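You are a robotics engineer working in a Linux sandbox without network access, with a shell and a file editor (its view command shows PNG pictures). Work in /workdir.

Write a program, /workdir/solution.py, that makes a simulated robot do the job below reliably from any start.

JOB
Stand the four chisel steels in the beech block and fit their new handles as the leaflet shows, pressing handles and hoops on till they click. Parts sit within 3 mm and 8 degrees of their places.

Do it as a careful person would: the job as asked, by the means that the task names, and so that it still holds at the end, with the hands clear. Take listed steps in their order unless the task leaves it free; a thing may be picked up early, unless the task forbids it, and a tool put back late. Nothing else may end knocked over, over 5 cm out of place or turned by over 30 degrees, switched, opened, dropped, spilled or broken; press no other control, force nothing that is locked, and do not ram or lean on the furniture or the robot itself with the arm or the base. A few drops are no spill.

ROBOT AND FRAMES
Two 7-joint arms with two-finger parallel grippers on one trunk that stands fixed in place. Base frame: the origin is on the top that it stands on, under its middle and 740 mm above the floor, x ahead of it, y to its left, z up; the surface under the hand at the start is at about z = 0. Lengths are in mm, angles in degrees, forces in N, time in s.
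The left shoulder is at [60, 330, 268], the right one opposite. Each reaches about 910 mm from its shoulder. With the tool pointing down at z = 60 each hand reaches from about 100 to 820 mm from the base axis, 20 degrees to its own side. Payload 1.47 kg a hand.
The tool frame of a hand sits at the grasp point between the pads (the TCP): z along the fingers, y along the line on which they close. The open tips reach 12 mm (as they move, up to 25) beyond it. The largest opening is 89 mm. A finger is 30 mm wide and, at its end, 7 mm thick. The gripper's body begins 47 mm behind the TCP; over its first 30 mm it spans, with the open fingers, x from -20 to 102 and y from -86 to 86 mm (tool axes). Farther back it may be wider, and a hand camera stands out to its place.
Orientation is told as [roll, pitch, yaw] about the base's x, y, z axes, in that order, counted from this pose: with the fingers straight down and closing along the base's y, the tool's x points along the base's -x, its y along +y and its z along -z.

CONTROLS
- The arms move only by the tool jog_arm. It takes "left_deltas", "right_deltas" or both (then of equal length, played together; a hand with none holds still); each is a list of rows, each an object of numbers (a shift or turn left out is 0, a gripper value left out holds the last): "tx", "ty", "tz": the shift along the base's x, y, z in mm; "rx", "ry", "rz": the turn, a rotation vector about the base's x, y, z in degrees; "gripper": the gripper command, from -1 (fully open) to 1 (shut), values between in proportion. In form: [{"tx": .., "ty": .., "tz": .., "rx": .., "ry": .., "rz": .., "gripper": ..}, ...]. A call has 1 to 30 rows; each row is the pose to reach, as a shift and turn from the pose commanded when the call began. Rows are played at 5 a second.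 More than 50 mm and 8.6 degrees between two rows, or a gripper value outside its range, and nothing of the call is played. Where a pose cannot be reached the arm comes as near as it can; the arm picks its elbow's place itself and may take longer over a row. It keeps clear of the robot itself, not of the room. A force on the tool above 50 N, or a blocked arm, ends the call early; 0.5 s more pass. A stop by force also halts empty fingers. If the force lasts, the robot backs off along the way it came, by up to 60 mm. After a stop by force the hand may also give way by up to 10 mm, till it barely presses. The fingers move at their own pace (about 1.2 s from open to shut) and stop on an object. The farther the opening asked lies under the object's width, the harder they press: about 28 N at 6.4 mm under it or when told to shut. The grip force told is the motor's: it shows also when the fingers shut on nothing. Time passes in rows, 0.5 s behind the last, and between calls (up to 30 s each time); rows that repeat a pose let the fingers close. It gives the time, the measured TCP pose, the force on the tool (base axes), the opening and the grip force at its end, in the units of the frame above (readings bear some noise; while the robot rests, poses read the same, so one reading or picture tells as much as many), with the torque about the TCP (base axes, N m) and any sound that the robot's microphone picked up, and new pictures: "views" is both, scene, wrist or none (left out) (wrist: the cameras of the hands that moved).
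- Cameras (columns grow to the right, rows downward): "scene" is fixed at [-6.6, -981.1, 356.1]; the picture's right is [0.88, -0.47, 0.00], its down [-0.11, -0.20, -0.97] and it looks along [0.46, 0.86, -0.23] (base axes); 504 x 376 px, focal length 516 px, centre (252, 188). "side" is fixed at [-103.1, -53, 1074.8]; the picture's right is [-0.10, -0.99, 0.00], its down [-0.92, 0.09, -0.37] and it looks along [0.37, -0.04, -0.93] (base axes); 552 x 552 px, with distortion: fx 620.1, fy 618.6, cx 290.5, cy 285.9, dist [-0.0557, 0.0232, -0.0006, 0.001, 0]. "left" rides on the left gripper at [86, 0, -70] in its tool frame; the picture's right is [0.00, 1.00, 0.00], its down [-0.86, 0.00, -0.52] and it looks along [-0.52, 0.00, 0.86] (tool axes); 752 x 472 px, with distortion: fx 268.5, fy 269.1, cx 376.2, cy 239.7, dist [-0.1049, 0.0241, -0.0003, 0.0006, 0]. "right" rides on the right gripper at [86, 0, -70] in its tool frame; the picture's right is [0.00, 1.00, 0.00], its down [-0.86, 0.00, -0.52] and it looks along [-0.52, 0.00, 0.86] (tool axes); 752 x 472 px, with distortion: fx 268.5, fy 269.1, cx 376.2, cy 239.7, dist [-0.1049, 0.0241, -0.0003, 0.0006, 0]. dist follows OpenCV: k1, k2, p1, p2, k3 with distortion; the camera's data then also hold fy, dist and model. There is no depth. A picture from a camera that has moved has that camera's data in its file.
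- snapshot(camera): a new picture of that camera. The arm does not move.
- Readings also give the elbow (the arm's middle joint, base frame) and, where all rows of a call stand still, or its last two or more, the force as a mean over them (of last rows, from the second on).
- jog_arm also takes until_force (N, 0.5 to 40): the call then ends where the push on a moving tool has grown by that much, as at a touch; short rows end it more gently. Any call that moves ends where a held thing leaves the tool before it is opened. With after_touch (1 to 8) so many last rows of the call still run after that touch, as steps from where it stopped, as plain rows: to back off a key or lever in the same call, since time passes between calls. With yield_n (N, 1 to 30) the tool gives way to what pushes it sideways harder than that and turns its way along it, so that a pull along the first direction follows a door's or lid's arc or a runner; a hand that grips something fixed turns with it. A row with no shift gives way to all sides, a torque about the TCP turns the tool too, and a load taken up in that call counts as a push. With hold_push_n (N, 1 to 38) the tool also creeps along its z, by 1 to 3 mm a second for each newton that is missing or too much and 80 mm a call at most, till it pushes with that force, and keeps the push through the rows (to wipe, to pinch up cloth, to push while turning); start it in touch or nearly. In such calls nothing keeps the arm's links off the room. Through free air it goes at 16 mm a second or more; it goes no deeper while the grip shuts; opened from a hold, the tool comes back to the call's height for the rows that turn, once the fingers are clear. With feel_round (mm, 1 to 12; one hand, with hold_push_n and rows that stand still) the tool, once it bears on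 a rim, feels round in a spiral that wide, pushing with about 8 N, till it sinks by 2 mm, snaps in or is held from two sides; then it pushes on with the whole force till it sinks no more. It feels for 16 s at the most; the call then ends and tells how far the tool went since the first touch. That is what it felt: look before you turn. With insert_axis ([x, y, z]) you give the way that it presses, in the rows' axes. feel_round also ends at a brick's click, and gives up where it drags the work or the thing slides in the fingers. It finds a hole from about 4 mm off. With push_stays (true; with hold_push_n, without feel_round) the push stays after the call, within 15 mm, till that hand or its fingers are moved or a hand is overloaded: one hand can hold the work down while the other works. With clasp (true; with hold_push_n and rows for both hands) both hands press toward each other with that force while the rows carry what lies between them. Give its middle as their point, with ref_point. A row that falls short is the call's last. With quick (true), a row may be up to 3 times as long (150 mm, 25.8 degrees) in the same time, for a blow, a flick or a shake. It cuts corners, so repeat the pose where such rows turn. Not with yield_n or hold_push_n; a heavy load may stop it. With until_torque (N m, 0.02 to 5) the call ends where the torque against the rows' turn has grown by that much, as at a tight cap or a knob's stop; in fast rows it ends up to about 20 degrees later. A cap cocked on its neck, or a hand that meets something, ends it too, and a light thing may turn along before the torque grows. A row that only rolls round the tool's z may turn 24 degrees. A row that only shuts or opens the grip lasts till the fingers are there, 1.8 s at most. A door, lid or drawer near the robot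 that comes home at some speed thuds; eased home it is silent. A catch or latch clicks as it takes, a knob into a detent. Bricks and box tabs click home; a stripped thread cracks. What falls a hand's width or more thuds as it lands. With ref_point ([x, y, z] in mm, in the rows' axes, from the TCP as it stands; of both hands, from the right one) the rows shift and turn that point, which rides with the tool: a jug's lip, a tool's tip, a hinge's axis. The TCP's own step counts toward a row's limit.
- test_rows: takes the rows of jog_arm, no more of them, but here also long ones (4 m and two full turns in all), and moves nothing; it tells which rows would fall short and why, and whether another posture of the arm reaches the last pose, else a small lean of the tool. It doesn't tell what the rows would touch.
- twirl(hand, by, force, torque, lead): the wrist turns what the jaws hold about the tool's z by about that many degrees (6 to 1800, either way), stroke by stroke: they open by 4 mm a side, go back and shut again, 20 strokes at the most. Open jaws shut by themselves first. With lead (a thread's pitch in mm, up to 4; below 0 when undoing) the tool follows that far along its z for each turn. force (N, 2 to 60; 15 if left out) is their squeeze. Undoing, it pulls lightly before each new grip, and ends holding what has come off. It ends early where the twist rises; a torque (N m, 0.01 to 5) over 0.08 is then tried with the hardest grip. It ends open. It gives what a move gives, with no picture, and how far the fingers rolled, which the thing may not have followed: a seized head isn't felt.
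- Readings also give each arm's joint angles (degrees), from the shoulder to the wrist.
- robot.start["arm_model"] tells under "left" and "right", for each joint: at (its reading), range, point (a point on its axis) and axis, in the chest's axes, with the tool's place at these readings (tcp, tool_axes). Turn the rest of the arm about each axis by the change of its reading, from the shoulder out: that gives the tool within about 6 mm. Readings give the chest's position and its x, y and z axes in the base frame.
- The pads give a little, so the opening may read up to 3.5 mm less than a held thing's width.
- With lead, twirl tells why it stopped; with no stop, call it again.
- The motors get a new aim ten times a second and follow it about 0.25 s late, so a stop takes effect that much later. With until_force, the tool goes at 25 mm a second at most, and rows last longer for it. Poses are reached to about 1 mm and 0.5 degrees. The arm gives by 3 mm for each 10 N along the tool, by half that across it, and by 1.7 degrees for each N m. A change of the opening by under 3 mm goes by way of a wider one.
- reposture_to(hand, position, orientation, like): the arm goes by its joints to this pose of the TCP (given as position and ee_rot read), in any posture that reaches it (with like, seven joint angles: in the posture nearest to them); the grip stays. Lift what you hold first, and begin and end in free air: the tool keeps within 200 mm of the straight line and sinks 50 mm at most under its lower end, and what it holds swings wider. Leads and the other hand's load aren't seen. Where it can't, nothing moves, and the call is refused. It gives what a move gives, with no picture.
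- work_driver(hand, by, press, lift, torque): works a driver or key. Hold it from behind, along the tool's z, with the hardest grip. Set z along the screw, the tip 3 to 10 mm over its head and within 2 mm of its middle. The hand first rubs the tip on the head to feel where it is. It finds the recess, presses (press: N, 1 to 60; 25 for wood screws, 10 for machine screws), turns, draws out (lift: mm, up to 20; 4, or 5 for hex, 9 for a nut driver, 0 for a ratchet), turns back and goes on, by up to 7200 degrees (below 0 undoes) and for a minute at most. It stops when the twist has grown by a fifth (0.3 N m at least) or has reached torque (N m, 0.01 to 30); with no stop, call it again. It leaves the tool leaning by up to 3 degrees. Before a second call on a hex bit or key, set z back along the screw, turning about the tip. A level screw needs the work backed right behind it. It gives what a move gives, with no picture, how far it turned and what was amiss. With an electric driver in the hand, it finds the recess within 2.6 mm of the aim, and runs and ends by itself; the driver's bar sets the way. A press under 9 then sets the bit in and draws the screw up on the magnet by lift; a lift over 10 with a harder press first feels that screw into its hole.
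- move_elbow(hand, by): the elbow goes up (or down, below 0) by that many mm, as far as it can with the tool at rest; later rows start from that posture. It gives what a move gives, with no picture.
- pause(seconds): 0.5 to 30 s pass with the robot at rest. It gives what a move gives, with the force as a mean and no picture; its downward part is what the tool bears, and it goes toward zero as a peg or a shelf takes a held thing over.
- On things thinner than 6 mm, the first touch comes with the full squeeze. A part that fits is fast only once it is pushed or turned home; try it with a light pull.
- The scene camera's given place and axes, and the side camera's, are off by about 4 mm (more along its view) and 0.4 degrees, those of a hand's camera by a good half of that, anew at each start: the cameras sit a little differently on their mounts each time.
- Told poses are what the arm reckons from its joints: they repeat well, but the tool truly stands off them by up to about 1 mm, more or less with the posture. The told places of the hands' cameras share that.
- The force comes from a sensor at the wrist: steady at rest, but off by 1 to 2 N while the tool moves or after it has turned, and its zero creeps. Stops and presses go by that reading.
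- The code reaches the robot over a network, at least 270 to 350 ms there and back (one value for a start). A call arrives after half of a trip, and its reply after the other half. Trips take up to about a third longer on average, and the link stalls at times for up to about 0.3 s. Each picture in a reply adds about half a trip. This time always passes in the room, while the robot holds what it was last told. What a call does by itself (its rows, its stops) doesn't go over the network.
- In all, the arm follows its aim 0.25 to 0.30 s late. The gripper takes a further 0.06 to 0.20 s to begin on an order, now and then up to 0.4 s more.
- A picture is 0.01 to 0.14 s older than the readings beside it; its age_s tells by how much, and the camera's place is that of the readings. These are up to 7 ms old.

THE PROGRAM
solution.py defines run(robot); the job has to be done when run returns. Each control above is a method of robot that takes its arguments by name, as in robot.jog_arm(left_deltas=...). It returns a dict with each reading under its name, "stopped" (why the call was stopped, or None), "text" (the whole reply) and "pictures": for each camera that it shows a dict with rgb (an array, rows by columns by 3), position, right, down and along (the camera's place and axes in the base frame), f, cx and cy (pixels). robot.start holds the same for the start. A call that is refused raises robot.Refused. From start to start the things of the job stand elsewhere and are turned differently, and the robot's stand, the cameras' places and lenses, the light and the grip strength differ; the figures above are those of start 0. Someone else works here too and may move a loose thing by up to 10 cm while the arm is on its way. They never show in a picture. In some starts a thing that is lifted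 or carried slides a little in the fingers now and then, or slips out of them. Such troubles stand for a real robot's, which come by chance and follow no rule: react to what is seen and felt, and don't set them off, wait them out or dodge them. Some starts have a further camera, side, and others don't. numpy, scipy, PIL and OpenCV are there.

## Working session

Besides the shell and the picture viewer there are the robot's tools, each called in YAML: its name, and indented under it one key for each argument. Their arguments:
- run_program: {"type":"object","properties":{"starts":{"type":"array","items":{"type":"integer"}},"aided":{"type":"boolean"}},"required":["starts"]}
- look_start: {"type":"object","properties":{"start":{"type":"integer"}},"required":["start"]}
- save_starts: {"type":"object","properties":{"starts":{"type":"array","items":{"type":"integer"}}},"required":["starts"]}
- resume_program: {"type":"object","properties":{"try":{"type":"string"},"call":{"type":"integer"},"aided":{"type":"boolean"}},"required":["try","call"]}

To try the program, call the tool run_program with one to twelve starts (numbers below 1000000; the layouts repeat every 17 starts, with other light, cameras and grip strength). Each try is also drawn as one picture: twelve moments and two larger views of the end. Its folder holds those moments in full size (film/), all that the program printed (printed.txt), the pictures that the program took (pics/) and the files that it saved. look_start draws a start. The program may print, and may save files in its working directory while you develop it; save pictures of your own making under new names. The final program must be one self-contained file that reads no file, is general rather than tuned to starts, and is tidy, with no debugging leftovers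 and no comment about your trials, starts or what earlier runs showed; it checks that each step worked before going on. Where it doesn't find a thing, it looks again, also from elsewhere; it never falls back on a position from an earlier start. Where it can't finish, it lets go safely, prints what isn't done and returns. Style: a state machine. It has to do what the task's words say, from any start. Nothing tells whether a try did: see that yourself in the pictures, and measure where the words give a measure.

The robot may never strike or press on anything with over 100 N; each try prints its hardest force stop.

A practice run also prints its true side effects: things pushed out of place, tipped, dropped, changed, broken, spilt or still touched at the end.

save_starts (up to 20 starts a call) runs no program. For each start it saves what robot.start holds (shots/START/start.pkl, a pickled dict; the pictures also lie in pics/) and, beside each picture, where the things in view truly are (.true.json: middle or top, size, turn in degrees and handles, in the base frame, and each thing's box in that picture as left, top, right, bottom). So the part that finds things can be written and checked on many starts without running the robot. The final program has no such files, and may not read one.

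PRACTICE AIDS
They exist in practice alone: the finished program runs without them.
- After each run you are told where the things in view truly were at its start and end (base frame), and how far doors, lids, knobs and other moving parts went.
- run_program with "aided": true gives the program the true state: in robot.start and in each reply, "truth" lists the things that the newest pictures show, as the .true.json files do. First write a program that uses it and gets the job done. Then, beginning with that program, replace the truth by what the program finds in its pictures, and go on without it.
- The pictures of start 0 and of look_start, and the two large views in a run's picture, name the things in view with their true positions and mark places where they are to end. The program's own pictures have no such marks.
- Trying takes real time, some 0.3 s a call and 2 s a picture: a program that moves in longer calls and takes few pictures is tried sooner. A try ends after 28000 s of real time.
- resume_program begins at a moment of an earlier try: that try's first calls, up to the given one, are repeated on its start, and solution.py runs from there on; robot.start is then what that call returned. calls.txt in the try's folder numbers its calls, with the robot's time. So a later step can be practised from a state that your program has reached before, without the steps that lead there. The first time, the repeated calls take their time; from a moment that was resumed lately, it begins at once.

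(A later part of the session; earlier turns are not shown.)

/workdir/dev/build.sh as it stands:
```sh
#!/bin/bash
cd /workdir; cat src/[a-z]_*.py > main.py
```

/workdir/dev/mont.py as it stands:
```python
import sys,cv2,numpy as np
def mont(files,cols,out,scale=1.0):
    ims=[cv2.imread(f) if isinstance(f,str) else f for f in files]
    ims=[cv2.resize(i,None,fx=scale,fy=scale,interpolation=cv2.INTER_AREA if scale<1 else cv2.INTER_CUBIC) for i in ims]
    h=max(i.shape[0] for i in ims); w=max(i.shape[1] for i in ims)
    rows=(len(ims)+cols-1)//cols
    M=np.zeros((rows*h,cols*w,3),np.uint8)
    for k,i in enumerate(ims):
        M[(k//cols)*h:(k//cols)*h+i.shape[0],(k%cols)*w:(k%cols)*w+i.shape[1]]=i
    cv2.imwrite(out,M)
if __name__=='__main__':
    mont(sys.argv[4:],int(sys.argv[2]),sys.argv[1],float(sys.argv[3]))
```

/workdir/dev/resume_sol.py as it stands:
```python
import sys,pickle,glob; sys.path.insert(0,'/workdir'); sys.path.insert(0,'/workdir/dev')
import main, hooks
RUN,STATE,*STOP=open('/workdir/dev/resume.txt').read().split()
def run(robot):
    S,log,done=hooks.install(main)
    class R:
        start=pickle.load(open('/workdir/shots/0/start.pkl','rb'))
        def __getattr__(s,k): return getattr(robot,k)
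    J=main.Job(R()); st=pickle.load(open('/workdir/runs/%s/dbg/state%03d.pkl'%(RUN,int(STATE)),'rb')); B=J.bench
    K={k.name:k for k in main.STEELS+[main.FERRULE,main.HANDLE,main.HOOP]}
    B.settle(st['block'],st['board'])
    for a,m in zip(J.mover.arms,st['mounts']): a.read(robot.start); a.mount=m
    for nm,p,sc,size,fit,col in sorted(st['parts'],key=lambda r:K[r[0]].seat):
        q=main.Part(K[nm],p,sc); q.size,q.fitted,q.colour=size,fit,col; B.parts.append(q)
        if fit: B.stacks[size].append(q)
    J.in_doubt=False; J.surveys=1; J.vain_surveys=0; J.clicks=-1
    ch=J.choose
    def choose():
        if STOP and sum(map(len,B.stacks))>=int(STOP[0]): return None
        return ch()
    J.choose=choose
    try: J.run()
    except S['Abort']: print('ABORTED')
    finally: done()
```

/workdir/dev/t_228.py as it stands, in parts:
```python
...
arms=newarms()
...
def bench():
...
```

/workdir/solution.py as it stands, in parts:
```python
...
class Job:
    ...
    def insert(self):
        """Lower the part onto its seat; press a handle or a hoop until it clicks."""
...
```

```bash
cd /workdir; mkdir -p runs/045_start228/dbg; python - <<'E'
import sys; sys.path.insert(0,'dev')
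from t_228 import *
B=bench()
pickle.dump(dict(block=B.block,board=B.board,mounts=[arms[k].mount for k in('left','right')],parts=[(p.kind.name,p.pose,p.score,p.size,p.fitted,p.colour) for p in B.parts]),open('runs/045_start228/dbg/state103.pkl','wb'))
E
echo "045_start228 103 4" > dev/resume.txt; cp dev/resume_sol.py solution.py
```

```text
(no output)
```

resume_program:
  try: "045_start228"
  call: 103

```text
start 228: the program ran to its end; ended at 446 s after 85 calls; force stops 0; side effects: none; picture: runs/046_start228/film.png
truly, at the start (base frame, mm): narrow chisel steel middle [469.0, 135.0, 88.0], turned -90.0 degrees; brass ferrule middle [171.0, 86.0, 8.0], turned 127.0 degrees; medium chisel steel middle [389.0, 215.0, 88.0], turned -90.0 degrees; brass ferrule middle [525.0, 162.0, 13.0], turned 63.0 degrees; wide chisel steel middle [469.0, 215.0, 88.0], turned -90.0 degrees; brass ferrule middle [546.0, 209.0, 8.0], turned 68.0 degrees; broadest chisel steel middle [502.0, 301.0, 10.0], turned -99.0 degrees; brass ferrule middle [156.0, 203.0, 8.0], turned -20.0 degrees; ash handle middle [447.0, -117.0, 69.0], turned 76.0 degrees; steel hoop middle [220.0, -146.0, 18.0], turned -157.0 degrees; boxwood handle middle [464.0, -238.0, 69.0], turned 21.0 degrees; steel hoop middle [414.0, -284.0, 18.0], turned 89.0 degrees; stained handle middle [466.0, -59.0, 69.0], turned -174.0 degrees; steel hoop middle [208.0, -309.0, 14.0], turned 37.0 degrees; walnut handle middle [463.0, -183.0, 69.0], turned 71.0 degrees; steel hoop middle [244.0, -484.0, 18.0], turned -121.0 degrees
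truly, at the end (base frame, mm): narrow chisel steel middle [336.0, 18.0, 100.0], turned -90.0 degrees; brass ferrule middle [171.0, 86.0, 8.0], turned 127.0 degrees; medium chisel steel middle [335.0, -61.0, 100.0], turned -88.0 degrees; brass ferrule middle [525.0, 162.0, 13.0], turned 62.0 degrees; wide chisel steel middle [336.0, -139.0, 100.0], turned -90.0 degrees; brass ferrule middle [338.0, 17.0, 148.0], turned 38.0 degrees; broadest chisel steel middle [336.0, -217.0, 100.0], turned 90.0 degrees; brass ferrule middle [156.0, 203.0, 8.0], turned -20.0 degrees; ash handle middle [447.0, -117.0, 69.0], turned 76.0 degrees; steel hoop middle [220.0, -146.0, 18.0], turned -157.0 degrees; boxwood handle middle [464.0, -238.0, 69.0], turned 21.0 degrees; steel hoop middle [414.0, -284.0, 18.0], turned 89.0 degrees; stained handle middle [466.0, -59.0, 69.0], turned -174.0 degrees; steel hoop middle [208.0, -309.0, 14.0], turned 36.0 degrees; walnut handle middle [463.0, -183.0, 69.0], turned 71.0 degrees; steel hoop middle [244.0, -484.0, 18.0], turned -121.0 degrees
#4 a 30 mm steel is not where it was
#38 a 30 mm steel is not where it was
#85 Not done: ferrule in slot 1, handle in slot 1, hoop in slot 1, ferrule in slot 2
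2 troubles calls 85 t 446 cpu 19 MB 212
```

```bash
cd /workdir; cp /tmp/solution_045.py solution.py; cut -c1-200 runs/046_start228/log.txt | head -90
```

```text
#0 t0 locate 30 mm steel [501.9 300.7   9.9] -> slot 3
    fit 30 mm steel 1 0.18 [500.9 302.2  10.3] d [-1.   1.5  0.4] lean 87 
    fit 30 mm steel 2 0.21 [502.5 301.9  12.5] d [0.6 1.2 2.7] lean 94 
!! a 30 mm steel is not where it was
#4 t261 search_nearby
    is_in_place 0.84 [ 0.  -0.4 -0.3] [-0.   0.  -0.1]
    is_in_place 0.79 [0.2 0.2 0.1] [-0.  0. -0.]
    found fer(546,209,0)0.72 fer(156,203,0)0.62 fer(172,86,0)0.60 fer(525,162,134)0.56 han(464,-237,0)0.68 han(466,-58,0)0.66 han(463,-182,0)0.64 han(447,-116,0)0.59 hoo(414,-283,0)0.79 hoo(244,-483,0
#14 t285 locate 30 mm steel [508.8 307.   14.5] -> slot 3
    fit 30 mm steel 1 0.62 [508.4 307.2  14.8] d [-0.4  0.2  0.2] lean 91 
    fit 30 mm steel 2 0.63 [509.1 307.1  14.8] d [ 0.7 -0.2  0. ] lean 90 
    plan 30 mm steel left 8.6 PARK [359.7 188.6  25.8] -15 -26 w 5 21 z 37.6
   #24 jog_arm 4  [524.7 305.1  36.9] F [0.1 0.2 0.1] w 21.3
    held 0.48 [-0.5  0.6  0.2] [ 0.5 -0.6  0. ]  my y-164
   #31 jog_arm 3 STOP row 18:  [304.8 181.6  50.8] F [-1.1  0.1  0.3] w 4.9
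#33 t331 locate 30 mm steel [290.3 170.   30.8] -> slot 3
    fit 30 mm steel 1 0.10 [289.4 172.1  31.6] d [-1.   2.1  0.8] lean 81 
    fit 30 mm steel 2 0.26 [289.8 172.   30.4] d [-0.5  2.  -0.4] lean 86 
!! a 30 mm steel is not where it was
#38 t340 search_nearby
    is_in_place 0.86 [-0.  -0.4 -0.3] [ 0.  -0.   0.1]
    is_in_place 0.81 [ 0.4 -0.3 -0. ] [-0. -0. -0.]
    found fer(546,209,0)0.72 fer(156,203,0)0.62 fer(172,86,0)0.60 fer(525,162,134)0.56 han(464,-237,0)0.68 han(466,-58,0)0.66 han(463,-182,0)0.64 han(447,-116,0)0.59 hoo(414,-283,0)0.79 hoo(244,-483,0
#46 t357 locate 30 mm steel [285.8 182.   20.7] -> slot 3
    fit 30 mm steel 1 0.54 [285.3 182.6  19.5] d [-0.5  0.6 -1.2] lean 90 
    fit 30 mm steel 2 0.57 [285.7 182.3  20.2] d [ 0.3 -0.4  0.7] lean 89 
    plan 30 mm steel left 12.8 fit +59 -29 w 6.6 22.6 z 40.7
   #56 jog_arm 4  [222.7 163.1  40.8] F [ 0.2 -0.1  0.1] w 22.7
    held 0.70 [ 0.2  1.  -0.1] [-0.3 -3.   1.3]  my y-269
    sight_slot 0.85 [ 0.2 -1.   0. ] [-0.  0. -0.]
    held 0.69 [-0.3  0.1 -0.1] [-0.1  0.  -0.1]  my y-270
    sight_slot 0.86 [0.2 0.1 0. ] [-0.  0.  0.]
   #64 jog_arm 3 STOP row 22:  [ 353.7 -212.   166.4] F [ 0.2 -0.2  0.2] w 6.8
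    check 0.58 [ 0.9 -0.7 29.5] axis [ 0.7 -0.2] [ 336.9 -218.2   99.3] 
#66 t408 locate ferrule [546.4 209.    8.1] -> slot 0
    fit ferrule 1 0.56 [547.  209.3   8. ] d [ 0.6  0.2 -0.1] lean 0 
    fit ferrule 2 0.63 [546.8 208.6   8. ] d [-0.2 -0.7 -0. ] lean 0 
    orient ferrule lean 0  conv 0.00 -> 0.37 
    plan ferrule left 0.8 fit +0 +0 w 23 39 z 27.7
    fit ferrule 1 0.62 [546.8 208.9   8. ] d [-0.   0.3 -0. ] lean 0 
   #76 jog_arm 4  [549.1 208.9  27.3] F [ 0.   0.1 -0.1] w 38.9
    held 0.53 [ 0.2  0.6 -0.1] [-0.1 -1.4 -0. ] 
    sight_chisel 0.54 [ 0.9  0.3 30. ] axis [ 0.8 -0.1] [336.9  16.8  99.9] 
   #83 jog_arm 3 STOP row 19:  [340.4  16.  167.3] F [-0.3  0.2  0.3] w 22.7
    check 0.56 [ 3.3 -0.1 78.7] axis [ 2.5 -0.3] [339.3  16.4 148.6] 
!! Not done: ferrule in slot 1, handle in slot 1, hoop in slot 1, ferrule in slot 2, handle in slot 2, hoop in slot 2, ferrule in slot 3, handle in slot 3, hoop in slot 3, ferrule in slot 4, handle in
```

```bash
cd /workdir; python - <<'E'
import cv2
im=cv2.imread('runs/045_start226/film/11_1408s.png'); print(im.shape)
import glob
f=sorted(glob.glob('runs/045_start226/pics/*.png'))[-8:]; print(f)
a=cv2.resize(im,None,fx=2,fy=2,interpolation=cv2.INTER_CUBIC)
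cv2.imwrite('/tmp/m.png',a)
E
```

```text
(400, 640, 3)
['runs/045_start226/pics/634_right.png', 'runs/045_start226/pics/642_right.png', 'runs/045_start226/pics/649_right.png', 'runs/045_start226/pics/651_right.png', 'runs/045_start226/pics/658_right.png', 'runs/045_start226/pics/660_right.png', 'runs/045_start226/pics/662_right.png', 'runs/045_start226/pics/664_right.png']
```

View /tmp/m.png

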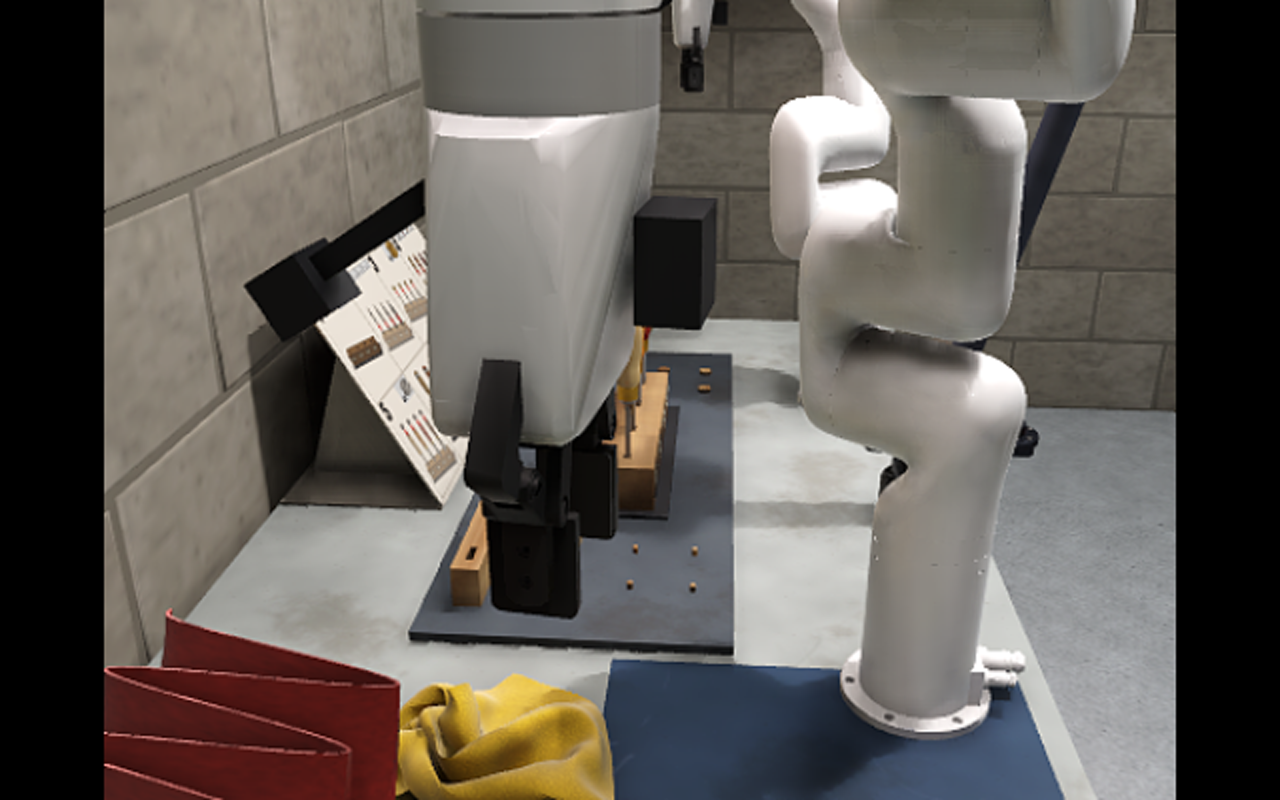

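```bash
cd /workdir; python dev/mont.py /tmp/m.png 2 1.0 runs/045_start226/pics/{634,649,658,664}_right.png
```

```text
(no output)
```

View /tmp/m.png

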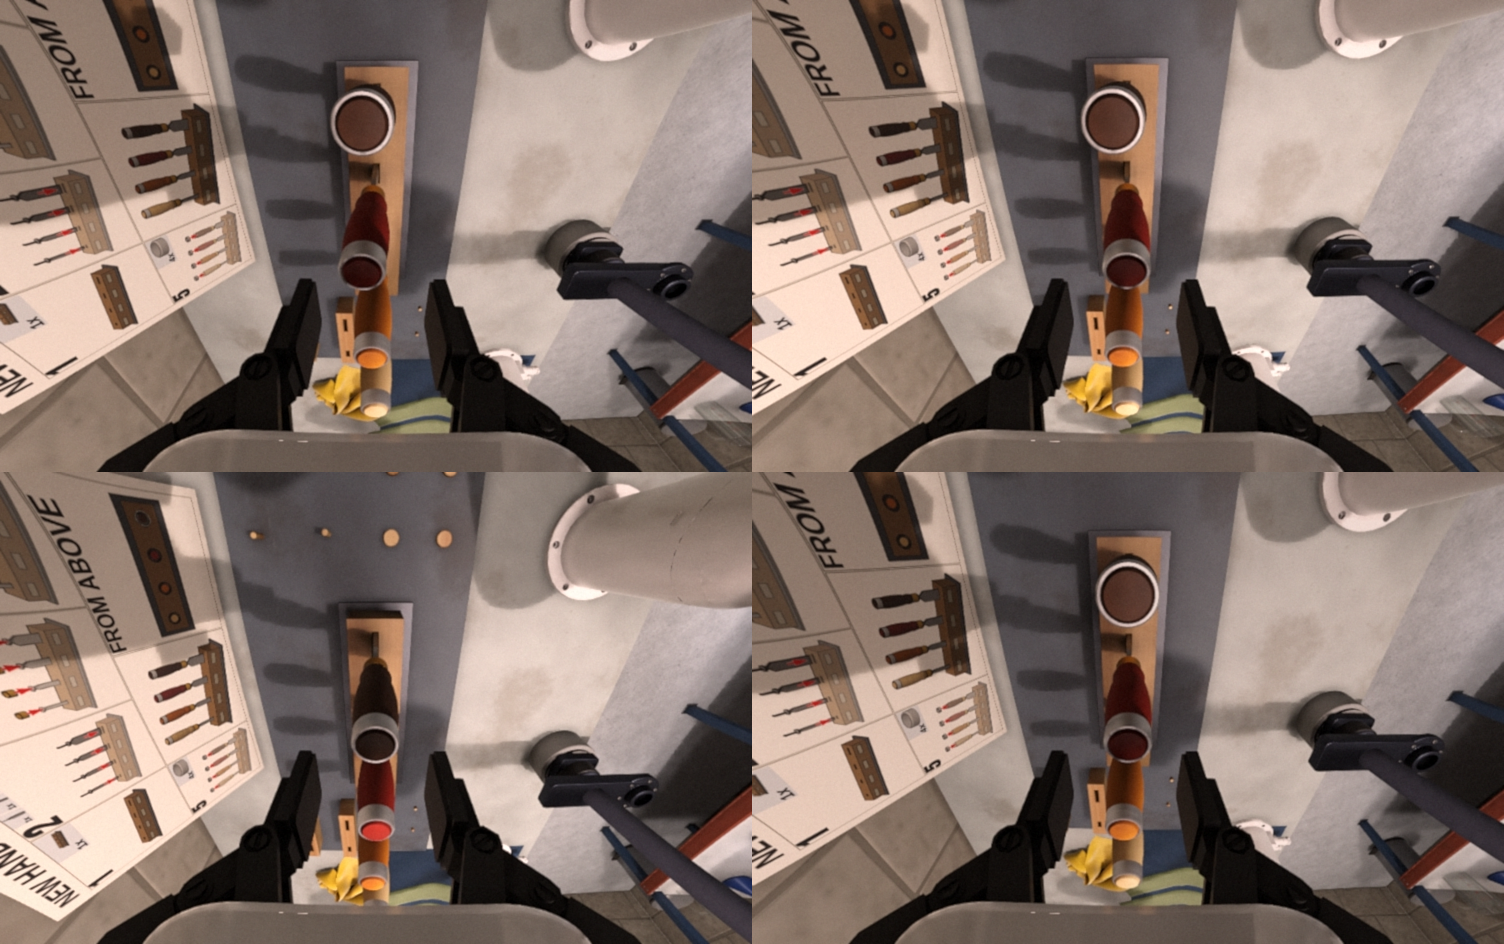

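```bash
cd /workdir; bash dev/build.sh; awk 'length>120' main.py; python -c "import main"; cp main.py solution.py; cp main.py /tmp/solution_047.py; rm -rf /tmp/src_v11; cp -r src /tmp/src_v11; diff /tmp/solution_045.py solution.py
```

```text
286c286
<     holds: (from height, to height, width, whether round) of the stretches that the pads may bear on.
---
>     holds: (from height, to height, width, roll) of the stretches that the pads may bear on; round ones have no roll.
304c304,305
<             self.level = self.attitudes([lying - 7, lying, lying + 7] + [0] * (not self.is_steel))
---
>             narrowest = 90 if self.is_steel else 0  # a steel may rest on its edge, a handle on its end
>             self.level = self.attitudes([lying - 7, lying, lying + 7, narrowest], rolls=[0, 0, 0, 90])
310c311
<     def attitudes(self, tilts):
---
>     def attitudes(self, tilts, rolls=0):
313,314c314,315
<         for tilt in tilts:
<             pose = turn(y=tilt) @ shift(z=-self.height / 2)
---
>         for tilt, roll in np.broadcast(tilts, rolls):
>             pose = turn(y=tilt) @ turn(z=roll) @ shift(z=-self.height / 2)
326c327,328
<                [(115, 141, 6.6, True), (55, 90, width, False), (20, 55, width, False)], 0, BLOCK_TOP - SLOT_FOOT, size)
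---
>                [(115, 141, 6.6, None), (55, 90, width, 0), (20, 55, width, 0), (40, 80, 5, 90)],
>                0, BLOCK_TOP - SLOT_FOOT, size)
328,330c330,332
< FERRULE = Kind("ferrule", Shape(FERRULE_BODY), 90, (0.2, 9), [(0, 16, 23, True)], 112, 32, marks=FERRULE_MARKS)
< HANDLE = Kind("handle", Shape(HANDLE_BODY), 88, (0.03, 9), [(60, 80, 31.6, True)], 114, 30, clicks=True)
< HOOP = Kind("hoop", Shape(HOOP_BODY), 90, (-9, 0.2), [(0, 10, 27.6, True)], 214, 14.5, clicks=True)
---
> FERRULE = Kind("ferrule", Shape(FERRULE_BODY), 90, (0.2, 9), [(0, 16, 23, None)], 112, 32, marks=FERRULE_MARKS)
> HANDLE = Kind("handle", Shape(HANDLE_BODY), 88, (0.03, 9), [(60, 80, 31.6, None)], 114, 30, clicks=True)
> HOOP = Kind("hoop", Shape(HOOP_BODY), 90, (-9, 0.2), [(0, 10, 27.6, None)], 214, 14.5, clicks=True)
1570a1573
> SETTLING_ROLLS = (72, -72)  # and so does a steel at these rolls
1588,1589c1591,1592
<     def __init__(self, kind, low, high, width, is_round):
<         self.width, self.is_round = width, is_round
---
>     def __init__(self, kind, low, high, width, roll):
>         self.width, self.is_round = width, roll is None
1592c1595
<         tools = shift(z=low + half) @ turn(y=tilt) @ POINTING_DOWN @ shift(aside, 0, depth - tip)
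---
>         tools = shift(z=low + half) @ turn(z=roll or 0) @ turn(y=tilt) @ POINTING_DOWN @ shift(aside, 0, depth - tip)
1602c1605,1606
<         keep = (borne > (4.5 if kind.is_ring else 7)) & clear_of(kind.points, 0.7)
---
>         rounded = kind.points if self.is_round else Shape(SHANK).surface()
>         keep = (borne > (4.5 if kind.is_ring else 7)) & clear_of(rounded, 0.7)
1610c1614
<         fingers_hide_blade = kind.is_steel * is_round * (-sight[:, 0] > 0.7 * sight[:, 2])
---
>         fingers_hide_blade = kind.is_steel * self.is_round * (-sight[:, 0] > 0.7 * sight[:, 2])
1838a1843,1844
>                 if abs(part.pose[2, 1]) > 0.7:  # on its edge: it is best taken by its flats and laid over
>                     options += [(self.parking(part, lying @ turn(z=roll), arm), 0) for roll in SETTLING_ROLLS]
```

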